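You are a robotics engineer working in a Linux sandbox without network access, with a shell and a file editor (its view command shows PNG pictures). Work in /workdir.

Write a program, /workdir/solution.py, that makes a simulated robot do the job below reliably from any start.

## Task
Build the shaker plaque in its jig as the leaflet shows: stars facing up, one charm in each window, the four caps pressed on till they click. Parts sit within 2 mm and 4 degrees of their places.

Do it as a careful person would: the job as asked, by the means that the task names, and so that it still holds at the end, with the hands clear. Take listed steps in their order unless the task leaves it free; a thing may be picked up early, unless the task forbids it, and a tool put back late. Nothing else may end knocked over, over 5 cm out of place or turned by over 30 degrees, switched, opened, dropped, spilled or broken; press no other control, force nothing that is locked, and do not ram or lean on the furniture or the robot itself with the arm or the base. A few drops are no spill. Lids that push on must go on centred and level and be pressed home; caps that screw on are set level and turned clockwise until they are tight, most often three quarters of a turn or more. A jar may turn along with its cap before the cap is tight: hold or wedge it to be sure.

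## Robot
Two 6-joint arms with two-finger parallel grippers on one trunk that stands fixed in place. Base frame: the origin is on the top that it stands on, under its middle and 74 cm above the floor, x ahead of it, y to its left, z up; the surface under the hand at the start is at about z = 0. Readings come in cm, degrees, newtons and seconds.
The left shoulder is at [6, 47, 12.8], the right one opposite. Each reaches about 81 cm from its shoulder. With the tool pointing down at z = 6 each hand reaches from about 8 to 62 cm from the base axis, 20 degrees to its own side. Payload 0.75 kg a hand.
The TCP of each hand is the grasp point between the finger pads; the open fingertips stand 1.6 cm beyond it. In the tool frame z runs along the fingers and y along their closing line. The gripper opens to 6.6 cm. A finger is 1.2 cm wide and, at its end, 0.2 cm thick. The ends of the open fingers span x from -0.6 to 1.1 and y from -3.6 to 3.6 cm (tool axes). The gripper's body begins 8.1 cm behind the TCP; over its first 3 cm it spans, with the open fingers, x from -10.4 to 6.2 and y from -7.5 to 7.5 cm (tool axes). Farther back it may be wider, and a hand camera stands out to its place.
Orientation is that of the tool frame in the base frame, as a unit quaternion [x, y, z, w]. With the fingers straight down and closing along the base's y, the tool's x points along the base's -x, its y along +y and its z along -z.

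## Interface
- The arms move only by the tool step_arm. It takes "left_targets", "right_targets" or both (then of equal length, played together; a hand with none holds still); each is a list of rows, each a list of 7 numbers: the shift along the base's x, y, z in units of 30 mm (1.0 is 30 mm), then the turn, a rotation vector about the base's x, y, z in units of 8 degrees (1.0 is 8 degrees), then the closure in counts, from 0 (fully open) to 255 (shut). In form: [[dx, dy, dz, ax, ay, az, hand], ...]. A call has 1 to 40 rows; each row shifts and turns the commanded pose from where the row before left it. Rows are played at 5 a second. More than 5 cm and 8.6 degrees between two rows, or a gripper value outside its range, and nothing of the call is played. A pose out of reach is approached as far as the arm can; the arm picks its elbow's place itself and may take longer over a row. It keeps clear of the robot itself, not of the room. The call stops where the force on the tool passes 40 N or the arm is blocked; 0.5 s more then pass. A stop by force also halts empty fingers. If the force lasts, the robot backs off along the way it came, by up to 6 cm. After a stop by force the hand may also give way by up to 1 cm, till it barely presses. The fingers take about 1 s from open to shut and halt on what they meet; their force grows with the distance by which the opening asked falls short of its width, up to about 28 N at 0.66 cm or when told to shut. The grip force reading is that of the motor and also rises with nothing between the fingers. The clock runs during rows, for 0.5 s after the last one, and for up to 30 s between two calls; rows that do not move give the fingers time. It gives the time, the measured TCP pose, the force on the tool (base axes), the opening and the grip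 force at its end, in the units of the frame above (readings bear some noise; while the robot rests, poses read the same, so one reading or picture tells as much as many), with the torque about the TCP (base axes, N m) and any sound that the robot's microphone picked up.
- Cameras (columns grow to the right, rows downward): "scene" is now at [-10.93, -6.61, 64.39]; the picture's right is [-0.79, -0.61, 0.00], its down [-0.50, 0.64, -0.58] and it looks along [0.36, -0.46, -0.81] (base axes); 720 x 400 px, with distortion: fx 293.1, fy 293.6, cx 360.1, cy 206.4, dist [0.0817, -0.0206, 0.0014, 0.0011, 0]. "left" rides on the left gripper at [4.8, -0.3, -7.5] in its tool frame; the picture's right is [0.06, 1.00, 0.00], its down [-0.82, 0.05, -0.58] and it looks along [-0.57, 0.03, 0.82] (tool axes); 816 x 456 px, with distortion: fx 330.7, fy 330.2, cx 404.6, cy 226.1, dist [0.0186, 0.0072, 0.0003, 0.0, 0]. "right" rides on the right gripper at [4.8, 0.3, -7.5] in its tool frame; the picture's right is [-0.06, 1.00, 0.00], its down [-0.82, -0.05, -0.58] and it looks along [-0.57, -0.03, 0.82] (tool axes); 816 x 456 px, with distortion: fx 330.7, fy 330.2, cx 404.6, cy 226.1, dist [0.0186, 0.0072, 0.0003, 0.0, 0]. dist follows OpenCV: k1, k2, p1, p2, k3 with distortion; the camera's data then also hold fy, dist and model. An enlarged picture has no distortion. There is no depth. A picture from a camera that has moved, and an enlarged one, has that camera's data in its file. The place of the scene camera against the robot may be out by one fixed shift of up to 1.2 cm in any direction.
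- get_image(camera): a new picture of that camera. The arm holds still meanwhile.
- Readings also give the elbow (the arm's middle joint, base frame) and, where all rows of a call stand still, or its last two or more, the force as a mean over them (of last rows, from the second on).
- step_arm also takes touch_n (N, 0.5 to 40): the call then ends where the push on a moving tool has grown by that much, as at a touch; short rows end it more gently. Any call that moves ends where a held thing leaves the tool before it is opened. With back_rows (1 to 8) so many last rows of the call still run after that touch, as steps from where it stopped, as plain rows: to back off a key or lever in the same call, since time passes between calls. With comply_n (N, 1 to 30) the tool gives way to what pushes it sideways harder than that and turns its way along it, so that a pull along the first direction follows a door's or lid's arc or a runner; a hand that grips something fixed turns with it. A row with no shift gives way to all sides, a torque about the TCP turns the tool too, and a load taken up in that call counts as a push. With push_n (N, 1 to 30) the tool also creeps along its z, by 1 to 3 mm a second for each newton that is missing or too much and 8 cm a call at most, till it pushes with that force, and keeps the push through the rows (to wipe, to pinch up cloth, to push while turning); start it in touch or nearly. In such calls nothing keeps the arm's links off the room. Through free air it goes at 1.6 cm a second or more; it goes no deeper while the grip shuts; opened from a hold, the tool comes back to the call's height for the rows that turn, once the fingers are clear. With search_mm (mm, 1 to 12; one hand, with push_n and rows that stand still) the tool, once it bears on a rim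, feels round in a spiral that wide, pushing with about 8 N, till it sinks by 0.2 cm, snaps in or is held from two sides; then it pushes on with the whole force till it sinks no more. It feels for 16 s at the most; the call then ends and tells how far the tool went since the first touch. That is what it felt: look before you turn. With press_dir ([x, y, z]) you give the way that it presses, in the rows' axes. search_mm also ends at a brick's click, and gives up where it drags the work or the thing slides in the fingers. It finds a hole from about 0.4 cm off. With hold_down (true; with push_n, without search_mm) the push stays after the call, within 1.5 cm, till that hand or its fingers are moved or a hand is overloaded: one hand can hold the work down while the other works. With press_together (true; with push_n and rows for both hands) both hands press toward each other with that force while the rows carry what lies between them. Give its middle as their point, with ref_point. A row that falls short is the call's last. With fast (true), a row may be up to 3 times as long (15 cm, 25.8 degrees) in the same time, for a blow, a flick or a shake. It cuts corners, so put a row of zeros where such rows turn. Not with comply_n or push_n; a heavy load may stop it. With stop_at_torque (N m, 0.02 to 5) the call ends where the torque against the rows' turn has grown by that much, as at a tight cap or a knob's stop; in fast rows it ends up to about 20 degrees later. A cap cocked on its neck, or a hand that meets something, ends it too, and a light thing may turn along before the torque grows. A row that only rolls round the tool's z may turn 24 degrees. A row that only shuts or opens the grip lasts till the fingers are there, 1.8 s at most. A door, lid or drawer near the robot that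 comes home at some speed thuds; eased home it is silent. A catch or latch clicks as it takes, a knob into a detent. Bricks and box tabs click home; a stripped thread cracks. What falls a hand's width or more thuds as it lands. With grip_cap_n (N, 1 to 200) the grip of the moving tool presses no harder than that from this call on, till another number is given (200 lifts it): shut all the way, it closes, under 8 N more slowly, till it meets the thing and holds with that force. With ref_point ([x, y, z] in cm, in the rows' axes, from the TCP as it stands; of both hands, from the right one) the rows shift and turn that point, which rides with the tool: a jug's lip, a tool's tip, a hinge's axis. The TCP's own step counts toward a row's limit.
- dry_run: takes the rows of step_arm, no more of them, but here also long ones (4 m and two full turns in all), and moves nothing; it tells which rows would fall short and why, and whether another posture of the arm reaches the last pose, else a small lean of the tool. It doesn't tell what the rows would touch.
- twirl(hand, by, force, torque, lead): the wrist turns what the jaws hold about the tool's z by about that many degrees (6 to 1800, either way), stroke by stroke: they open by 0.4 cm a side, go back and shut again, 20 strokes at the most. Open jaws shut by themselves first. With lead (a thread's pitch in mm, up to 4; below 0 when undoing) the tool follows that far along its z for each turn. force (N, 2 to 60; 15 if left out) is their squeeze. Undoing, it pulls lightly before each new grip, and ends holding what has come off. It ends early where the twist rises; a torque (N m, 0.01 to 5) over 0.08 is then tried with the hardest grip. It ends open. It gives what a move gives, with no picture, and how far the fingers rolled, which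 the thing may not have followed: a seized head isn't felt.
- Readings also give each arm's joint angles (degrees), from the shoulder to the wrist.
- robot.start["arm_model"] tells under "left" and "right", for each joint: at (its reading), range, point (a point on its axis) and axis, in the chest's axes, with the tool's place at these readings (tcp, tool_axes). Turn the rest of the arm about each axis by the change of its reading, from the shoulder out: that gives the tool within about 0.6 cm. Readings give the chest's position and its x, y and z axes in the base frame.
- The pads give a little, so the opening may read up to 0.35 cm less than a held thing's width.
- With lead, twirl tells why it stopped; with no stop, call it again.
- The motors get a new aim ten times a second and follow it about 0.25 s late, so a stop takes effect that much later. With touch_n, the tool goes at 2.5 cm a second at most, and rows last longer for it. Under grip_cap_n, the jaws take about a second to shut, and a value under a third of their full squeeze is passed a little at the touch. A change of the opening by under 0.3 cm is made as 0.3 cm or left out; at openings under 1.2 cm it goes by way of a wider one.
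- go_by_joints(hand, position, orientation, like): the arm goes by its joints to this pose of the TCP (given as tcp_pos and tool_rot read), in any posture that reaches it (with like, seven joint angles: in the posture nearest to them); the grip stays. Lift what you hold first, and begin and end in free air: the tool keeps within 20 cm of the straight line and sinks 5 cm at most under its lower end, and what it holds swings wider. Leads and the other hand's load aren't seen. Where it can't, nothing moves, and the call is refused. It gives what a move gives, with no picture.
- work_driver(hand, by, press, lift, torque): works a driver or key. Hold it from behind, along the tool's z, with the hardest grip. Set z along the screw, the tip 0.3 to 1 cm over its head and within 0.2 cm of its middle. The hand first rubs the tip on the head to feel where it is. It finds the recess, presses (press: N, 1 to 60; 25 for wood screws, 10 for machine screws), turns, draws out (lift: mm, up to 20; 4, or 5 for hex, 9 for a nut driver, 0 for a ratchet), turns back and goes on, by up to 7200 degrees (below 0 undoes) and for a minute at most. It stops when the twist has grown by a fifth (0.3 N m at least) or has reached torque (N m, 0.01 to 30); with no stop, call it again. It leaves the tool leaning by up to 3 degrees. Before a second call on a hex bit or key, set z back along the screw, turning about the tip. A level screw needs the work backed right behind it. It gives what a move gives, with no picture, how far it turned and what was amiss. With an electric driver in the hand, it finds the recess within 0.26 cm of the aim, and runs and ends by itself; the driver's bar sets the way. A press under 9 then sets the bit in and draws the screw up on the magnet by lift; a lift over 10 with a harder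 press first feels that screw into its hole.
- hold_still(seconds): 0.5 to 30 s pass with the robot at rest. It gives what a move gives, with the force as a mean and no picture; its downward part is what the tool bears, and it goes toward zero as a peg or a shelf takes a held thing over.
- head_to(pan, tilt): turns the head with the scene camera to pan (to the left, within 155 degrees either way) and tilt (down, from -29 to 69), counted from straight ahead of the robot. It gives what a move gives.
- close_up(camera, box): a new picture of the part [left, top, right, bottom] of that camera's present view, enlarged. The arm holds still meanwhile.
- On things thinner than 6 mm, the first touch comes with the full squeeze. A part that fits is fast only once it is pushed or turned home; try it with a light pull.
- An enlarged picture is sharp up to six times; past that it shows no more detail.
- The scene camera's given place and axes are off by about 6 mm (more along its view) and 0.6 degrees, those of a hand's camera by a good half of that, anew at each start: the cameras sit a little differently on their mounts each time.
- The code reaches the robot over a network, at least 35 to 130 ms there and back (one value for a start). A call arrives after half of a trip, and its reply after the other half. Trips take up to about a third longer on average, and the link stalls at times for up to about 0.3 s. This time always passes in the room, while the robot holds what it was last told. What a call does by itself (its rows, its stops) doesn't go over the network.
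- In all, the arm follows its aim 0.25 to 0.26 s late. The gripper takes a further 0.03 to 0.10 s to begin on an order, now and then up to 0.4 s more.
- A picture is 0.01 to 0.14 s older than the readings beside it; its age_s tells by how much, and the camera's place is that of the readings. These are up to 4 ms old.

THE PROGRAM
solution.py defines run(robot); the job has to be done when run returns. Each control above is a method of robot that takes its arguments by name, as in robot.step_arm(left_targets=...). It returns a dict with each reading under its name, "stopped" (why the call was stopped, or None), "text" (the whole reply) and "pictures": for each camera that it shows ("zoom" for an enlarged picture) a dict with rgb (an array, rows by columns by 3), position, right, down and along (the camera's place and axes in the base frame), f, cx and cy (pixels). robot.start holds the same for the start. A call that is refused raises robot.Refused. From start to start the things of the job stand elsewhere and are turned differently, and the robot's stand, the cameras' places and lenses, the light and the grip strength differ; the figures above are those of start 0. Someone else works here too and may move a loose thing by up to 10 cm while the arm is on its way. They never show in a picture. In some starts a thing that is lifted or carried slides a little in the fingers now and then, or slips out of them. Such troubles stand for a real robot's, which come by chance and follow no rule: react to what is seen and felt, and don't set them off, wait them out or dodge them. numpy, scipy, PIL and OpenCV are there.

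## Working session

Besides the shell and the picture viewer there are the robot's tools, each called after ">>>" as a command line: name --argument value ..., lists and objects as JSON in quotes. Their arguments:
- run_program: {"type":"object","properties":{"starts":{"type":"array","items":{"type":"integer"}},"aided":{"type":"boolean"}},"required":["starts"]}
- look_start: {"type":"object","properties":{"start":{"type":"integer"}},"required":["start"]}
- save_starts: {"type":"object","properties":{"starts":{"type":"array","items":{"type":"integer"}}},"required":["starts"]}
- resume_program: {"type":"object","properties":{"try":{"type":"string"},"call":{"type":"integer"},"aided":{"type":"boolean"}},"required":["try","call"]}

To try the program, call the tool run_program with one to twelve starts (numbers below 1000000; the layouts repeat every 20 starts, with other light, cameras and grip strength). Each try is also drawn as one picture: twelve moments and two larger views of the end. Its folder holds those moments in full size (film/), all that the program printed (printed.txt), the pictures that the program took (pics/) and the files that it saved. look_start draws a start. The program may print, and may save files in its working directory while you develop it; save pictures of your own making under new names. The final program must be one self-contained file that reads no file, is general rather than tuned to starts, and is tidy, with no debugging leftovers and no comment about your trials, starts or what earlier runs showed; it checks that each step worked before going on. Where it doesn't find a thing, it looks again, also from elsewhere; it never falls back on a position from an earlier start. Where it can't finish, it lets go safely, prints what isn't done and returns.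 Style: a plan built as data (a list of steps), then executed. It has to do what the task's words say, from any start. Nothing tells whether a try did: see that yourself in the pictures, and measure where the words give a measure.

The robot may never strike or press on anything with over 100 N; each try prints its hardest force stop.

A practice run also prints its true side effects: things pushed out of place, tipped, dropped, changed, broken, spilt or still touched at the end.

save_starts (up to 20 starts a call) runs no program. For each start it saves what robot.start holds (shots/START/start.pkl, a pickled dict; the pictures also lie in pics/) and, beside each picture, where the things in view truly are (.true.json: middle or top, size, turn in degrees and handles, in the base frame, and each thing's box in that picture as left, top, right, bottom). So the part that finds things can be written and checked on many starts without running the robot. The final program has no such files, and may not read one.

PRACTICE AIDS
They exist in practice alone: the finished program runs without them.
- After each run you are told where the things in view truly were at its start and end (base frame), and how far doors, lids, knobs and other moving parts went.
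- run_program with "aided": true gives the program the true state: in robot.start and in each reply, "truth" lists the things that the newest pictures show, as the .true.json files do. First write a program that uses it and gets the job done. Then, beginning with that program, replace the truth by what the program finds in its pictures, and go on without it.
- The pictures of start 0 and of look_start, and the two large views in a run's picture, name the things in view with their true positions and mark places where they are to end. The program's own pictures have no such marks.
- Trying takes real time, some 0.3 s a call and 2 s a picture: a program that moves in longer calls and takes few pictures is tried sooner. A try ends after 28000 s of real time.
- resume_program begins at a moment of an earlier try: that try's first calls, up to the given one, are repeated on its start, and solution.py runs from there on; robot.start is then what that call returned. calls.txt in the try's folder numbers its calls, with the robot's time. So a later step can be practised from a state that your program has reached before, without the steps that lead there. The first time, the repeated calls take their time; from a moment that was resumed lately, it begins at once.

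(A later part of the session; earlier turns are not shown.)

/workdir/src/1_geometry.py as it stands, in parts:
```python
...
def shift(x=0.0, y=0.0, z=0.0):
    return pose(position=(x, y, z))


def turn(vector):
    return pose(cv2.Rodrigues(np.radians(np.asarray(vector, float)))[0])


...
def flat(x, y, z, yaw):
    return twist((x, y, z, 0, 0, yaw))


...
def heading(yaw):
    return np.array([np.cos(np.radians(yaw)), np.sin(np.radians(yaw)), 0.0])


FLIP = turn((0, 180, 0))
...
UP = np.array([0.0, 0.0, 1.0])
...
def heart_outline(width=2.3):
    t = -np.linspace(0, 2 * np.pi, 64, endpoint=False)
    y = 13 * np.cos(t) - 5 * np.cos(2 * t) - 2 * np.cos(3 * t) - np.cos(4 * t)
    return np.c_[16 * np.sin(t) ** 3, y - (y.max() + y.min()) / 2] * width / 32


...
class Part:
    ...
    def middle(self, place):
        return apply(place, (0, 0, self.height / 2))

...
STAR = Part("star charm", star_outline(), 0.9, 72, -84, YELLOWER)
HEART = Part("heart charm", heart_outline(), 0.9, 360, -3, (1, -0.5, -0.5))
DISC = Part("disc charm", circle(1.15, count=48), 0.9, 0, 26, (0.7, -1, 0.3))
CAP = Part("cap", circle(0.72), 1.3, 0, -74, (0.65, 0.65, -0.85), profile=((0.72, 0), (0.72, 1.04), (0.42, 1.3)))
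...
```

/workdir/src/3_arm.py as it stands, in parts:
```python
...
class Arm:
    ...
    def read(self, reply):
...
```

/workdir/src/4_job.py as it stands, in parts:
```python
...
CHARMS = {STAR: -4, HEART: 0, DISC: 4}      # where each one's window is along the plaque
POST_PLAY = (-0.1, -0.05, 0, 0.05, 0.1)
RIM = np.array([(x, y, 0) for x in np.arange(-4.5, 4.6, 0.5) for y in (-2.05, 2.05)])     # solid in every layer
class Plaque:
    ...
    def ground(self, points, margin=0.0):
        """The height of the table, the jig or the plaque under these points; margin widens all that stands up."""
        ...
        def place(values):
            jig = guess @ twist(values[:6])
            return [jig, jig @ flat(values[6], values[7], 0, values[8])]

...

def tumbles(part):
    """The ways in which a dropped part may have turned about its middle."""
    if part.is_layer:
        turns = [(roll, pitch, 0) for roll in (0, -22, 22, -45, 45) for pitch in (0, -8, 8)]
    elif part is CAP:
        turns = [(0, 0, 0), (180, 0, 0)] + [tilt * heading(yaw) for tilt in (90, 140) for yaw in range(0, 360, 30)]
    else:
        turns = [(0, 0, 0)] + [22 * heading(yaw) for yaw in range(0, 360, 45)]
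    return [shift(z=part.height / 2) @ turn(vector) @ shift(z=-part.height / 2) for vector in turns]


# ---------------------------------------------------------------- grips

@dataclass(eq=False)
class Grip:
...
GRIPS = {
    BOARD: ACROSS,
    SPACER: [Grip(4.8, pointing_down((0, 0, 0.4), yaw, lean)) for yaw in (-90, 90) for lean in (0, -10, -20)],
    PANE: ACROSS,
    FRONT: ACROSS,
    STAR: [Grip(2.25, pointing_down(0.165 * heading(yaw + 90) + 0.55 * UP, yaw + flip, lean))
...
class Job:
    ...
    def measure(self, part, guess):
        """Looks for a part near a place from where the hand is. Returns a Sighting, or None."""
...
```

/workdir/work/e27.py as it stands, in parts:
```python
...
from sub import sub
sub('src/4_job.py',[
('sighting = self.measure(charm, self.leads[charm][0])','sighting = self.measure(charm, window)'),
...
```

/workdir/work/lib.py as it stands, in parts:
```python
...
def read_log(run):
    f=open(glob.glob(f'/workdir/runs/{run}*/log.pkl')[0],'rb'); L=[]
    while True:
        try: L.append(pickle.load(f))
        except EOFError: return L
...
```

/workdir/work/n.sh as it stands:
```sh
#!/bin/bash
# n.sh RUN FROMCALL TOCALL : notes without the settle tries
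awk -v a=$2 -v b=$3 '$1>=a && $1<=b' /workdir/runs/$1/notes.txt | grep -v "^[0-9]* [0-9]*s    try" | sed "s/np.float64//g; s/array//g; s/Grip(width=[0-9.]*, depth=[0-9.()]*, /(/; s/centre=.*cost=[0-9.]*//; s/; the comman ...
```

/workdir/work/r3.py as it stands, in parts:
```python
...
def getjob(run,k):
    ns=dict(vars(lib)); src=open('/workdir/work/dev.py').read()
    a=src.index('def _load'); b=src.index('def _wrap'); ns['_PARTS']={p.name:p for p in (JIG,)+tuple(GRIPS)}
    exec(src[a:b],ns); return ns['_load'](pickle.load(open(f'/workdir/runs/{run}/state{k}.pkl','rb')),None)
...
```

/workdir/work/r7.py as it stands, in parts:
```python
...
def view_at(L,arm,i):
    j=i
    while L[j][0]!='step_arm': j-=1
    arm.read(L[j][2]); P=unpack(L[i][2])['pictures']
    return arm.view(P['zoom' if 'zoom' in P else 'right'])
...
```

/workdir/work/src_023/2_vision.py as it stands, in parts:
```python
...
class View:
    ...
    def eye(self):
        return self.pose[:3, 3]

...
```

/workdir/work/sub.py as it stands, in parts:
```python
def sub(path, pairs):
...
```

>>> run_program --starts '[1030,1031,1032,1033,1035,1036,1037,1039]' --aided true

```text
start 1030: the program ran to its end; ended at 1172 s after 704 calls; force stops 0; side effects: none; picture: runs/027_start1030/film.png
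truly, at the start (base frame, cm): starry backing board middle [38.9, -23.2, 1.6], turned -90.0 degrees; thick spacer frame middle [20.9, -43.7, 1.9], turned -90.0 degrees; clear pane middle [30.6, -43.1, 1.6], turned -85.0 degrees; teal front frame middle [37.9, -43.6, 1.6], turned -91.0 degrees; yellow star charm middle [15.7, -30.6, 0.5], turned 87.0 degrees; red heart charm middle [30.4, -8.4, 0.5], turned -114.0 degrees; pink disc charm middle [33.7, -3.0, 0.5], turned 3.0 degrees; brass press cap middle [16.7, 6.8, 0.7], turned -8.0 degrees; brass press cap middle [24.0, -4.9, 0.7], turned 110.0 degrees; brass press cap middle [17.3, -23.4, 0.7], turned -54.0 degrees; brass press cap middle [19.8, -12.8, 0.7], turned 13.0 degrees; keeper bar middle [38.9, 49.8, 0.5], turned -90.0 degrees; orange dotty washi roll middle [29.9, 44.3, 0.8], turned 127.0 degrees; teal dotty washi roll middle [29.9, 52.3, 0.8], turned -122.0 degrees; plaque back middle [27.9, -23.2, 2.8], turned -90.0 degrees; green dotty washi roll middle [21.9, 44.3, 0.8], turned -159.0 degrees
truly, at the end (base frame, cm): starry backing board middle [27.9, -23.2, 2.2], turned -90.0 degrees; thick spacer frame middle [27.9, -23.3, 2.8], turned -90.0 degrees; clear pane middle [27.8, -23.3, 3.5], turned -90.0 degrees; teal front frame middle [27.8, -23.4, 3.8], turned -90.0 degrees; yellow star charm middle [27.9, -19.2, 2.8], turned 55.0 degrees; red heart charm middle [28.0, -23.2, 2.8], turned -90.0 degrees; pink disc charm middle [28.0, -27.3, 2.8], turned 5.0 degrees; brass press cap middle [29.5, -30.2, 4.7], turned -8.0 degrees; brass press cap middle [26.3, -30.2, 4.7], turned 109.0 degrees; brass press cap middle [26.2, -16.4, 4.7], turned -51.0 degrees; brass press cap middle [29.4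, -16.4, 4.7], turned 9.0 degrees; keeper bar middle [38.9, 49.8, 0.5], turned -90.0 degrees; orange dotty washi roll middle [29.9, 44.3, 0.8], turned 127.0 degrees; teal dotty washi roll middle [29.9, 52.3, 0.8], turned -122.0 degrees; green dotty washi roll middle [21.9, 44.3, 0.8], turned -159.0 degrees; washi stand leaflet middle [58.3, 29.8, 13.3], turned -90.0 degrees
Setback: injected slip
Setback: injected slip
Setback: injected slip
The star charm lies in its window, but off the middle.
Setback: injected slip
Setback: injected slip
Setback: injected slip
Setback: injected slip
The plaque is built.

start 1031: the program ran to its end; ended at 1183 s after 697 calls; force stops 0; side effects: none; picture: runs/027_start1031/film.png
truly, at the start (base frame, cm): starry backing board middle [38.7, -23.6, 1.6], turned -98.0 degrees; thick spacer frame middle [20.9, -43.7, 1.9], turned -90.0 degrees; clear pane middle [29.5, -43.3, 1.6], turned -85.0 degrees; teal front frame middle [39.6, -44.6, 1.6], turned -89.0 degrees; yellow star charm middle [28.6, 1.2, 0.5], turned 176.0 degrees; red heart charm middle [18.2, -5.7, 0.5], turned -74.0 degrees; pink disc charm middle [7.3, -31.4, 0.5], turned 94.0 degrees; brass press cap middle [45.3, -21.9, 0.7], turned -153.0 degrees; brass press cap middle [14.1, -4.4, 0.7], turned -72.0 degrees; brass press cap middle [43.5, -9.3, 0.7], turned 120.0 degrees; brass press cap middle [20.1, -16.8, 0.7], turned -57.0 degrees; yellow dotty washi roll middle [29.9, 7.3, 0.8], turned 164.0 degrees; red dotty washi roll middle [21.9, 7.3, 0.8], turned 90.0 degrees; thumb nut middle [38.9, 10.8, 0.7], turned 90.0 degrees; blue dotty washi roll middle [29.9, 15.3, 0.8], turned -85.0 degrees; pink dotty washi roll middle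 [21.9, 15.3, 0.8], turned -11.0 degrees
truly, at the end (base frame, cm): starry backing board middle [27.9, -23.3, 2.2], turned -90.0 degrees; thick spacer frame middle [27.8, -23.2, 2.8], turned -90.0 degrees; clear pane middle [27.8, -23.3, 3.5], turned -90.0 degrees; teal front frame middle [27.9, -23.4, 3.8], turned -90.0 degrees; yellow star charm middle [27.9, -19.3, 2.8], turned -163.0 degrees; red heart charm middle [27.9, -23.2, 2.8], turned -90.0 degrees; pink disc charm middle [27.8, -27.2, 2.8], turned 93.0 degrees; brass press cap middle [29.5, -16.4, 4.7], turned -154.0 degrees; brass press cap middle [29.5, -30.2, 4.7], turned -74.0 degrees; brass press cap middle [26.3, -30.2, 4.7], turned 118.0 degrees; brass press cap middle [26.3, -16.4, 4.7], turned -56.0 degrees; plaque back middle [27.9, -23.3, 2.8], turned -90.0 degrees; washi stand leaflet middle [58.3, 29.8, 13.3], turned -90.0 degrees; shaker plaque leaflet middle [59.3, -28.7, 13.3], turned -92.0 degrees
Setback: injected slip
Setback: injected slip
Setback: injected slip
Setback: injected slip
Setback: injected slip
Setback: injected slip
Setback: the cap is not where it should be
The plaque is built.

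start 1032: the program ran to its end; ended at 1247 s after 760 calls; force stops 0; side effects: none; picture: runs/027_start1032/film.png
truly, at the start (base frame, cm): starry backing board middle [43.9, -23.2, 1.6], turned -90.0 degrees; thick spacer frame middle [25.9, -43.7, 1.9], turned -90.0 degrees; clear pane middle [35.0, -43.2, 1.6], turned -83.0 degrees; teal front frame middle [43.3, -43.5, 1.6], turned -85.0 degrees; yellow star charm middle [19.1, 3.5, 0.5], turned -112.0 degrees; red heart charm middle [34.1, -9.3, 0.5], turned -86.0 degrees; pink disc charm middle [25.3, -25.9, 0.5], turned 93.0 degrees; brass press cap middle [39.9, -7.2, 0.7], turned 122.0 degrees; brass press cap middle [46.5, -2.7, 0.7], turned 31.0 degrees; brass press cap middle [20.2, -7.1, 0.7], turned 30.0 degrees; brass press cap middle [41.1, -11.7, 0.7], turned 1.0 degrees; orange dotty washi roll middle [34.9, 44.3, 0.8], turned 127.0 degrees; keeper bar middle [43.9, 49.8, 0.5], turned -90.0 degrees; teal dotty washi roll middle [34.9, 52.3, 0.8], turned -122.0 degrees; green dotty washi roll middle [26.9, 44.3, 0.8], turned -159.0 degrees; iron stand base middle [33.9, 29.8, 5.1], turned -90.0 degrees
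truly, at the end (base frame, cm): starry backing board middle [32.9, -23.2, 2.2], turned -90.0 degrees; thick spacer frame middle [32.8, -23.3, 2.8], turned -90.0 degrees; clear pane middle [32.8, -23.3, 3.5], turned -90.0 degrees; teal front frame middle [32.9, -23.3, 3.8], turned 90.0 degrees; yellow star charm middle [32.9, -19.0, 2.8], turned -89.0 degrees; red heart charm middle [32.8, -23.4, 2.8], turned -89.0 degrees; pink disc charm middle [32.8, -27.3, 2.8], turned 94.0 degrees; brass press cap middle [34.4, -16.4, 4.7], turned 122.0 degrees; brass press cap middle [34.5, -30.2, 4.7], turned 31.0 degrees; brass press cap middle [31.3, -30.2, 4.7], turned 17.0 degrees; brass press cap middle [31.2, -16.4, 4.7], turned -1.0 degrees; orange dotty washi roll middle [34.9, 44.3, 0.8], turned 127.0 degrees; keeper bar middle [43.9, 49.8, 0.5], turned -90.0 degrees; teal dotty washi roll middle [34.9, 52.3, 0.8], turned -122.0 degrees; green dotty washi roll middle [26.9, 44.3, 0.8], turned -159.0 degrees; iron stand base middle [33.9, 29.8, 5.1], turned -90.0 degrees
Setback: injected slip
Setback: the starry board did not go over the posts
Setback: injected slip
Setback: injected slip
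Setback: injected slip
Setback: injected slip
Setback: injected slip
Setback: the clear pane did not slide down the posts
Setback: the arm stopped: stopped in row 6 (right hand): the held thing left the tool; the commanded pose is now the measured one
Setback: injected slip
Setback: the cap is not where it should be
The plaque is built.

start 1033: the program ran to its end; ended at 827 s after 533 calls; force stops 0; side effects: none; picture: runs/027_start1033/film.png
truly, at the start (base frame, cm): starry backing board middle [38.6, -22.7, 1.6], turned -90.0 degrees; thick spacer frame middle [20.9, -43.8, 1.9], turned -90.0 degrees; clear pane middle [29.4, -44.4, 1.6], turned -87.0 degrees; teal front frame middle [38.9, -44.2, 1.6], turned -90.0 degrees; yellow star charm middle [24.3, 1.5, 0.5], turned -22.0 degrees; red heart charm middle [19.1, -3.0, 0.5], turned -106.0 degrees; pink disc charm middle [16.6, -15.8, 0.5], turned -89.0 degrees; brass press cap middle [37.1, -33.3, 0.7], turned 19.0 degrees; brass press cap middle [19.8, -25.5, 0.7], turned 140.0 degrees; brass press cap middle [18.1, 1.7, 0.7], turned 7.0 degrees; brass press cap middle [33.5, -4.4, 0.7], turned -43.0 degrees; yellow dotty washi roll middle [29.9, 7.2, 0.8], turned 164.0 degrees; red dotty washi roll middle [21.9, 7.2, 0.8], turned 90.0 degrees; thumb nut middle [38.9, 10.8, 0.7], turned 90.0 degrees; blue dotty washi roll middle [29.9, 15.2, 0.8], turned -85.0 degrees; pink dotty washi roll middle [21.9, 15.3, 0.8], turned -11.0 degrees
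truly, at the end (base frame, cm): starry backing board middle [27.8, -23.3, 2.2], turned -90.0 degrees; thick spacer frame middle [27.9, -23.2, 2.8], turned -90.0 degrees; clear pane middle [27.8, -23.3, 3.5], turned -90.0 degrees; teal front frame middle [27.8, -23.3, 3.8], turned -90.0 degrees; yellow star charm middle [27.9, -19.0, 2.8], turned -18.0 degrees; red heart charm middle [27.8, -23.1, 2.8], turned -91.0 degrees; pink disc charm middle [27.6, -27.2, 2.8], turned -89.0 degrees; brass press cap middle [26.2, -16.4, 4.7], turned 19.0 degrees; brass press cap middle [29.4, -16.4, 4.7], turned 138.0 degrees; brass press cap middle [29.4, -30.2, 4.7], turned 6.0 degrees; brass press cap middle [26.2, -30.2, 4.7], turned -44.0 degrees; plaque back middle [27.8, -23.3, 2.8], turned -90.0 degrees; shaker plaque leaflet middle [53.9, -28.2, 13.3], turned -87.0 degrees; washi stand leaflet middle [58.3, 29.8, 13.3], turned -90.0 degrees
Setback: injected slip
Setback: injected slip
Setback: injected slip
Setback: injected slip
Setback: injected slip
Setback: injected slip
Setback: injected slip
The plaque is built.

start 1035: the program ran to its end; ended at 982 s after 600 calls; force stops 0; side effects: none; picture: runs/027_start1035/film.png
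truly, at the start (base frame, cm): starry backing board middle [38.9, -23.2, 1.6], turned -90.0 degrees; thick spacer frame middle [20.9, -43.7, 1.9], turned -90.0 degrees; clear pane middle [30.0, -43.1, 1.6], turned -83.0 degrees; teal front frame middle [38.5, -44.2, 1.6], turned -92.0 degrees; yellow star charm middle [36.4, -1.9, 0.5], turned -44.0 degrees; red heart charm middle [14.9, -14.0, 0.5], turned -111.0 degrees; pink disc charm middle [30.6, -8.8, 0.5], turned 6.0 degrees; brass press cap middle [39.9, -10.0, 0.7], turned 43.0 degrees; brass press cap middle [16.9, -18.7, 0.7], turned 5.0 degrees; brass press cap middle [26.9, -2.5, 0.7], turned -133.0 degrees; brass press cap middle [44.0, -28.2, 0.7], turned 37.0 degrees; keeper bar middle [38.9, 49.8, 0.5], turned -90.0 degrees; orange dotty washi roll middle [29.9, 44.3, 0.8], turned 127.0 degrees; washi stand leaflet middle [58.3, 29.8, 13.3], turned -90.0 degrees; iron stand base middle [28.9, 29.8, 5.1], turned -90.0 degrees; wooden spindle middle [39.9, 20.8, 3.7], turned 90.0 degrees
truly, at the end (base frame, cm): starry backing board middle [27.8, -23.3, 2.2], turned -90.0 degrees; thick spacer frame middle [27.8, -23.3, 2.8], turned -90.0 degrees; clear pane middle [27.8, -23.4, 3.5], turned -90.0 degrees; teal front frame middle [27.8, -23.3, 3.8], turned -90.0 degrees; yellow star charm middle [27.9, -19.2, 2.8], turned -18.0 degrees; red heart charm middle [28.0, -23.2, 2.8], turned -89.0 degrees; pink disc charm middle [27.9, -27.3, 2.8], turned 6.0 degrees; brass press cap middle [29.4, -16.4, 4.7], turned 43.0 degrees; brass press cap middle [26.3, -30.2, 4.7], turned 5.0 degrees; brass press cap middle [29.5, -30.2, 4.7], turned -134.0 degrees; brass press cap middle [26.2, -16.4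, 4.7], turned 37.0 degrees; keeper bar middle [38.9, 49.8, 0.5], turned -90.0 degrees; orange dotty washi roll middle [29.9, 44.3, 0.8], turned 127.0 degrees; teal dotty washi roll middle [29.9, 52.3, 0.8], turned -122.0 degrees; washi stand leaflet middle [58.3, 29.8, 13.3], turned -90.0 degrees; green dotty washi roll middle [21.9, 44.3, 0.8], turned -159.0 degrees
Setback: injected slip
Setback: injected slip
Setback: the star charm is not where it should be
Setback: injected slip
The heart charm lies in its window, but off the middle.
Setback: injected slip
Setback: injected slip
Setback: injected slip
The plaque is built.

start 1036: the program ran to its end; ended at 906 s after 595 calls; force stops 0; side effects: none; picture: runs/027_start1036/film.png
truly, at the start (base frame, cm): starry backing board middle [38.9, -23.2, 1.6], turned -90.0 degrees; thick spacer frame middle [20.9, -43.7, 1.9], turned -90.0 degrees; clear pane middle [29.6, -44.1, 1.6], turned -93.0 degrees; teal front frame middle [38.9, -43.7, 1.6], turned -90.0 degrees; yellow star charm middle [6.6, -17.7, 0.5], turned 141.0 degrees; red heart charm middle [20.5, -13.1, 0.5], turned -84.0 degrees; pink disc charm middle [34.8, -0.6, 0.5], turned -67.0 degrees; brass press cap middle [35.6, -12.0, 0.7], turned -136.0 degrees; brass press cap middle [32.8, -32.1, 0.7], turned 71.0 degrees; brass press cap middle [6.7, -12.6, 0.7], turned 145.0 degrees; brass press cap middle [17.4, -18.4, 0.7], turned 66.0 degrees; keeper bar middle [38.9, 49.8, 0.5], turned -90.0 degrees; orange dotty washi roll middle [29.9, 44.3, 0.8], turned 127.0 degrees; washi stand leaflet middle [58.3, 29.8, 13.3], turned -90.0 degrees; iron stand base middle [28.9, 29.8, 5.1], turned -90.0 degrees; plaque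 back middle [27.9, -23.2, 2.8], turned -90.0 degrees
truly, at the end (base frame, cm): starry backing board middle [27.9, -23.2, 2.2], turned -90.0 degrees; thick spacer frame middle [27.9, -23.2, 2.8], turned -90.0 degrees; clear pane middle [27.8, -23.2, 3.5], turned -90.0 degrees; teal front frame middle [27.8, -23.2, 3.8], turned -90.0 degrees; yellow star charm middle [27.8, -19.3, 2.8], turned 126.0 degrees; red heart charm middle [27.9, -23.1, 2.8], turned -88.0 degrees; pink disc charm middle [28.0, -27.1, 2.8], turned -66.0 degrees; brass press cap middle [26.3, -16.4, 4.7], turned -137.0 degrees; brass press cap middle [26.3, -30.2, 4.7], turned 75.0 degrees; brass press cap middle [29.5, -30.2, 4.7], turned 138.0 degrees; brass press cap middle [29.5, -16.4, 4.7], turned 69.0 degrees; keeper bar middle [38.9, 49.8, 0.5], turned -90.0 degrees; orange dotty washi roll middle [29.9, 44.3, 0.8], turned 127.0 degrees; teal dotty washi roll middle [29.9, 52.3, 0.8], turned -122.0 degrees; washi stand leaflet middle [58.3, 29.8, 13.3], turned -90.0 degrees; green dotty washi roll middle [21.9, 44.3, 0.8], turned -159.0 degrees
Setback: injected slip
Setback: injected slip
Setback: the star charm is not where it should be
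Setback: injected slip
Setback: injected slip
Setback: injected slip
Setback: injected slip
The plaque is built.

start 1037: the program ran to its end; ended at 1061 s after 667 calls; force stops 0; side effects: none; picture: runs/027_start1037/film.png
truly, at the start (base frame, cm): starry backing board middle [43.9, -23.2, 1.6], turned -90.0 degrees; thick spacer frame middle [25.9, -43.8, 1.9], turned -90.0 degrees; clear pane middle [34.9, -44.0, 1.6], turned -86.0 degrees; teal front frame middle [44.6, -43.4, 1.6], turned -87.0 degrees; yellow star charm middle [21.5, -25.6, 0.5], turned -143.0 degrees; red heart charm middle [19.2, -12.3, 0.5], turned -84.0 degrees; pink disc charm middle [40.3, -2.0, 0.5], turned 117.0 degrees; brass press cap middle [30.2, -7.3, 0.7], turned -172.0 degrees; brass press cap middle [54.9, 1.8, 0.7], turned -34.0 degrees; brass press cap middle [38.1, -24.0, 0.7], turned 49.0 degrees; brass press cap middle [20.7, -17.9, 0.7], turned -173.0 degrees; orange dotty washi roll middle [34.9, 44.3, 0.8], turned 127.0 degrees; keeper bar middle [43.9, 49.7, 0.5], turned -90.0 degrees; teal dotty washi roll middle [34.9, 52.2, 0.8], turned -122.0 degrees; green dotty washi roll middle [26.9, 44.3, 0.8], turned -159.0 degrees; iron stand base middle [33.9, 29.7, 5.1], turned -90.0 degrees
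truly, at the end (base frame, cm): starry backing board middle [32.8, -23.3, 2.2], turned -90.0 degrees; thick spacer frame middle [32.8, -23.3, 2.8], turned -90.0 degrees; clear pane middle [32.8, -23.4, 3.5], turned -90.0 degrees; teal front frame middle [32.8, -23.3, 3.8], turned -90.0 degrees; yellow star charm middle [33.0, -19.4, 2.8], turned -161.0 degrees; red heart charm middle [32.9, -23.2, 2.8], turned -91.0 degrees; pink disc charm middle [32.9, -27.2, 2.8], turned 117.0 degrees; brass press cap middle [34.4, -16.4, 4.7], turned -173.0 degrees; brass press cap middle [34.5, -30.2, 4.7], turned -34.0 degrees; brass press cap middle [31.3, -30.2, 4.7], turned 47.0 degrees; brass press cap middle [31.2, -16.4, 4.7], turned -174.0 degrees; orange dotty washi roll middle [34.9, 44.3, 0.8], turned 127.0 degrees; keeper bar middle [43.9, 49.7, 0.5], turned -90.0 degrees; teal dotty washi roll middle [34.9, 52.2, 0.8], turned -122.0 degrees; green dotty washi roll middle [26.9, 44.3, 0.8], turned -159.0 degrees; iron stand base middle [33.9, 29.7, 5.1], turned -90.0 degrees
Setback: injected slip
Setback: injected slip
Setback: injected slip
Setback: injected slip
Setback: injected slip
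The disc charm lies in its window, but off the middle.
Setback: injected slip
Setback: injected slip
The plaque is built.

start 1039: the program ran to its end; ended at 1685 s after 1012 calls; force stops 0; side effects: none; picture: runs/027_start1039/film.png
truly, at the start (base frame, cm): starry backing board middle [38.9, -23.2, 1.6], turned -90.0 degrees; thick spacer frame middle [20.9, -43.8, 1.9], turned -90.0 degrees; clear pane middle [29.9, -43.7, 1.6], turned -90.0 degrees; teal front frame middle [38.9, -44.6, 1.6], turned -91.0 degrees; yellow star charm middle [10.5, 1.1, 0.5], turned -145.0 degrees; red heart charm middle [15.5, -3.9, 0.5], turned -63.0 degrees; pink disc charm middle [25.1, -2.4, 0.5], turned 70.0 degrees; brass press cap middle [20.9, -7.2, 0.7], turned -151.0 degrees; brass press cap middle [17.3, -16.7, 0.7], turned 179.0 degrees; brass press cap middle [15.7, -9.8, 0.7], turned 146.0 degrees; brass press cap middle [43.9, -33.3, 0.7], turned 11.0 degrees; keeper bar middle [38.9, 49.7, 0.5], turned -90.0 degrees; orange dotty washi roll middle [29.9, 44.3, 0.8], turned 127.0 degrees; washi stand leaflet middle [58.3, 29.8, 13.3], turned -90.0 degrees; iron stand base middle [28.9, 29.7, 5.1], turned -90.0 degrees; wooden spindle middle [39.9, 20.8, 3.7], turned 90.0 degrees
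truly, at the end (base frame, cm): starry backing board middle [27.9, -23.2, 2.2], turned -90.0 degrees; thick spacer frame middle [27.9, -23.3, 2.8], turned -90.0 degrees; clear pane middle [29.9, -43.7, 1.6], turned -90.0 degrees; teal front frame middle [38.9, -44.6, 1.6], turned -91.0 degrees; yellow star charm middle [21.6, -11.8, 1.1], turned 150.0 degrees; red heart charm middle [15.5, -3.9, 0.5], turned -63.0 degrees; pink disc charm middle [25.1, -2.4, 0.5], turned 70.0 degrees; brass press cap middle [20.9, -7.2, 0.7], turned -151.0 degrees; brass press cap middle [17.3, -16.7, 0.7], turned 179.0 degrees; brass press cap middle [15.7, -9.8, 0.7], turned 146.0 degrees; brass press cap middle [43.9, -33.3, 0.7], turned 11.0 degrees; keeper bar middle [38.9, 49.7, 0.5], turned -90.0 degrees; orange dotty washi roll middle [29.9, 44.3, 0.8], turned 127.0 degrees; teal dotty washi roll middle [29.9, 52.2, 0.8], turned -122.0 degrees; green dotty washi roll middle [21.9, 44.3, 0.8], turned -159.0 degrees; washi stand leaflet middle [58.3, 29.8, 13.3], turned -90.0 degrees
Setback: injected slip
Setback: the arm stopped: stopped in row 8 (right hand): the held thing left the tool; the commanded pose is now the measured one
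Setback: the arm stopped: stopped in row 12 (right hand): the held thing left the tool; the commanded pose is now the measured one
Setback: the star charm is nowhere to be seen within reach
Setback: the star charm is nowhere to be seen within reach
Setback: the star charm is nowhere to be seen within reach
Setback: the star charm is nowhere to be seen within reach
Setback: the star charm is nowhere to be seen within reach
Setback: the star charm is nowhere to be seen within reach
Setback: the star charm is nowhere to be seen within reach
Setback: the star charm is nowhere to be seen within reach
Setback: the star charm is nowhere to be seen within reach
Setback: the star charm is nowhere to be seen within reach
Setback: the star charm is nowhere to be seen within reach
Not done: put in the star charm; put in the heart charm; put in the disc charm; check the charms; lay the clear pane; lay the front frame; press on cap 1; press on cap 2; press on cap 3; press on cap 4.
```

```bash
cd /workdir && grep -n "SETBACK" runs/027_start1039/notes.txt | head -5 | cut -c1-90; a=$(grep "SETBACK" runs/027_start1039/notes.txt | sed -n 3p | cut -d' ' -f1); work/n.sh 027_start1039 $((a-8)) $((a+45)) 140 | grep -v "grip"
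```

```text
37:48 82s SETBACK injected slip
71:100 162s SETBACK the arm stopped: stopped in row 8 (right hand): the held thing left th
92:129 207s SETBACK the arm stopped: stopped in row 12 (right hand): the held thing left t
147:219 349s SETBACK the star charm is nowhere to be seen within reach
195:298 482s SETBACK the star charm is nowhere to be seen within reach
121 186s measure star charm 0.90 [0.98] 2 [10.95 0.87 0.02] -1.31 0.02
126 201s shut 2.18 27.80 [-0.09 -0.07 0. -0.26 -0.12 0.09]
129 207s STOPPED stopped in row 12 (right hand): the held thing left the tool
129 207s SETBACK the arm stopped: stopped in row 12 (right hand): the held thing left the tool
132 212s ===== 5 put_in star charm t 212.10
136 214s measure star charm 0.66 [0.36] 13 [ 21.82 -12.36 0.02] 48.36 19.59
136 214s truth (([ 21.6, -11.8, 1.1]), {'tilt': 90})
138 217s spot star charm [(0.75, [22.2, -12.1], 40)]
142 220s measure star charm 0.62 [0.38] 3 [ 21.85 -12.29 0.03] 45.38 17.61
142 220s truth (([ 21.6, -11.8, 1.1]), {'tilt': 90})
149 227s spot star charm [(0.59, [40.0, 10.5], 8), (0.53, [22.1, -12.4], 32), (0.49, [44.2, -34.0], 24), (0.46, [29.1, 6.1], 40)]
153 236s measure star charm 0.51 [0.24] 2 [39.24 9.93 0.03] 24.17 0.01
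153 236s truth (([ 21.6, -11.8, 1.1]), {'tilt': 90})
157 242s measure star charm 0.62 [0.39] 4 [ 21.86 -12.6 0.54] 46.65 21.81
157 242s truth (([ 21.6, -11.8, 1.1]), {'tilt': 90})
161 248s truth (([ 21.6, -11.8, 1.1]), {'tilt': 90})
165 255s measure star charm 0.38 [0.36] 2 [30.14 5.04 0.71] 32.94 21.39
165 255s truth (([ 21.6, -11.8, 1.1]), {'tilt': 90})
167 261s spot star charm [(0.67, [21.8, -11.9], 48)]
171 265s measure star charm 0.62 [0.39] 3 [ 21.75 -12.52 0.57] 43.27 23.37
171 265s truth (([ 21.6, -11.8, 1.1]), {'tilt': 90})
173 269s spot star charm [(0.61, [22.4, -12.2], 40)]
```

```bash
cd /workdir && python - <<'EOF'
import sys; sys.path.insert(0,'work')
import os; os.chdir('work')
from lib import *
o=heart_outline(); h=cv2.convexHull(o.astype(np.float32))[:,0]
for a,b in zip(h,np.roll(h,-1,0)):
    if np.linalg.norm(b-a)>0.4: print(a,b,np.linalg.norm(b-a),np.degrees(np.arctan2(*(b-a)[::-1])))
EOF
cat > work/e28.py <<'EOF'
import sys; sys.path.insert(0,'work')
from sub import sub
sub('src/4_job.py',[
(('def tumbles(part):','# ---------------------------------------------------------------- grips'),
'''def tumbles(part):
    """The ways in which a dropped part may have turned about its middle."""
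    if part.is_layer:
        turns = [turn((roll, pitch, 0)) for roll in (0, -22, 22, -45, 45) for pitch in (0, -8, 8)]
    elif part is CAP:
        turns = [np.eye(4), FLIP] + [turn(tilt * heading(yaw)) for tilt in (90, 140) for yaw in range(0, 360, 30)]
    else:
        turns = [np.eye(4)] + [turn(22 * heading(yaw)) for yaw in range(0, 360, 45)]
        turns += [turn(yaw * UP) @ turn((90, 0, 0)) @ turn(spin * UP)
                  for yaw in range(0, 360, 30) for spin in SPINS_ON_EDGE[part]]
    return [shift(z=part.height / 2) @ T @ shift(z=-part.height / 2) for T in turns]


'''),
('''POST_PLAY =''','''SPINS_ON_EDGE = {STAR: (0,), HEART: (180, 50, -50), DISC: (0,)}     # at which each one can stand on its edge
POST_PLAY ='''),
])
EOF
python work/e28.py; cat work/lib.py | head -12; cat > work/q17.py <<'EOF'
from r7 import *
import time,sys,lib
# re-measure every charm look that failed before
for run in sys.argv[1:]:
    L=read_log(run); N=open(f'/workdir/runs/{run}/notes.txt').read().splitlines(); n=0
    for l in N:
        w=l.split()
        if '=====' in l:
            k=int(w[3]); job=getjob(run,f'{k}_{w[0]}'); arm=job.arm
        m=re.match(r'(\d+) \d+s measure (star charm|heart charm|disc charm) ([\d.-]+) \[([\d. ]+)\] \d+ \[(.*?)\] (\S+) (\S+)',l)
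        if not m or float(m[4])>0.76: continue
        n+=1
        if n>14: break
        part={p.name:p for p in GRIPS}[m[2]]; i=int(m[1]); p=np.array(m[5].split(),float)
        g=flat(p[0],p[1],job.plaque.ground(p[None])[0],float(m[6]))
        wv=view_at(L,arm,i-1); z=view_at(L,arm,i); arm.look=lambda: wv; arm.zoom=lambda *a: z
        got=[]; lib.note=lambda *a: got.append(a)
        t=time.time(); s=job.measure(part,g); t=time.time()-t
        tr=L[i-1][2].get('truth') or L[i][2].get('truth'); tr=tr['things'] if isinstance(tr,dict) else tr
        c=[x for x in tr if m[2] in x['name']]; c=c[0] if c else None
        a=got[-1] if got else None
        print(run,i,part.name[:5],'old',m[4],'| new',a and (a[3],a[5],round(a[7])),s and (part.middle(s.place),round(np.degrees(np.arctan2(s.place[1,2],s.place[0,2])))),'truth',c and (c['centre'],c.get('tilt')),f'{t:.1f}s',flush=True)
EOF
./build.sh dev >/dev/null; cd work; python q17.py 027_start1039
```

```text
[-0.91 -0.05] [-0.   -1.04] 1.3393445 -47.38271
[-0.   -1.04] [ 0.91 -0.05] 1.3393445 47.38271
[0.53 1.04] [-0.53  1.04] 1.0623899 180.0
"""Loads the src files into one namespace, with overlay helpers."""
import sys, glob, json, pickle, os
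sys.path.insert(0,'/workdir/work')
_src=''.join(open(f).read()+'\n' for f in sorted(glob.glob('/workdir/src/[0-9]_*.py')))
exec(compile(_src,'sol','exec'))
exec(open('/workdir/work/draw.py').read())
from util import load, save
class FakeRobot:
    def __init__(s,start): s.start=start
def start_of(n): return pickle.load(open(f'/workdir/shots/{n%20}/start.pkl','rb'))
np.set_printoptions(precision=2,suppress=True,linewidth=200)
def note(*a):
027_start1039 136 star  old 0.36 | new (array([0.93]), array([ 22.13, -11.74,   0.7 ]), 89) (array([ 21.9 , -12.13,   0.7 ]), -120) truth ([21.6, -11.8, 1.1], 90) 1.2s
027_start1039 142 star  old 0.38 | new (array([0.95]), array([ 22.19, -11.76,   0.75]), 90) (array([ 21.96, -12.15,   0.76]), -120) truth ([21.6, -11.8, 1.1], 90) 1.2s
027_start1039 153 star  old 0.24 | new (array([0.37]), array([39.13,  9.61,  0.01]), 20) None truth ([21.6, -11.8, 1.1], 90) 1.3s
027_start1039 157 star  old 0.39 | new (array([0.94]), array([ 22.19, -11.77,   0.75]), 90) (array([ 21.96, -12.16,   0.75]), -120) truth ([21.6, -11.8, 1.1], 90) 1.2s
027_start1039 165 star  old 0.36 | new (array([0.4]), array([30.38,  5.39,  1.15]), 93) None truth ([21.6, -11.8, 1.1], 90) 1.2s
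027_start1039 171 star  old 0.39 | new (array([0.94]), array([ 22.19, -11.76,   0.73]), 89) (array([ 21.96, -12.15,   0.73]), -120) truth ([21.6, -11.8, 1.1], 90) 1.2s
027_start1039 177 star  old 0.36 | new (array([0.94]), array([ 22.16, -11.73,   0.64]), 89) (array([ 21.94, -12.12,   0.65]), -120) truth ([21.6, -11.8, 1.1], 90) 1.2s
027_start1039 189 star  old 0.36 | new (array([0.95]), array([ 22.18, -11.78,   0.79]), 90) (array([ 21.95, -12.17,   0.79]), -120) truth ([21.6, -11.8, 1.1], 90) 1.2s
027_start1039 195 star  old 0.37 | new (array([0.32]), array([39.22, 10.88,  0.62]), 89) None truth ([21.6, -11.8, 1.1], 90) 1.1s
027_start1039 201 star  old 0.35 | new (array([0.94]), array([ 22.17, -11.75,   0.74]), 90) (array([ 21.94, -12.14,   0.74]), -120) truth ([21.6, -11.8, 1.1], 90) 1.2s
027_start1039 213 star  old 0.33 | new (array([0.32]), array([38.96,  9.26,  0.03]), 0) None truth ([21.6, -11.8, 1.1], 90) 1.3s
027_start1039 219 star  old 0.37 | new (array([0.94]), array([ 22.19, -11.74,   0.65]), 89) (array([ 21.96, -12.13,   0.65]), -120) truth ([21.6, -11.8, 1.1], 90) 1.2s
027_start1039 232 star  old 0.3 | new (array([0.3]), array([39.56,  9.78, -0.02]), 0) None truth ([21.6, -11.8, 1.1], 90) 1.2s
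027_start1039 236 star  old 0.37 | new (array([0.95]), array([ 22.17, -11.78,   0.8 ]), 90) (array([ 21.95, -12.17,   0.8 ]), -120) truth ([21.6, -11.8, 1.1], 90) 1.2s
```

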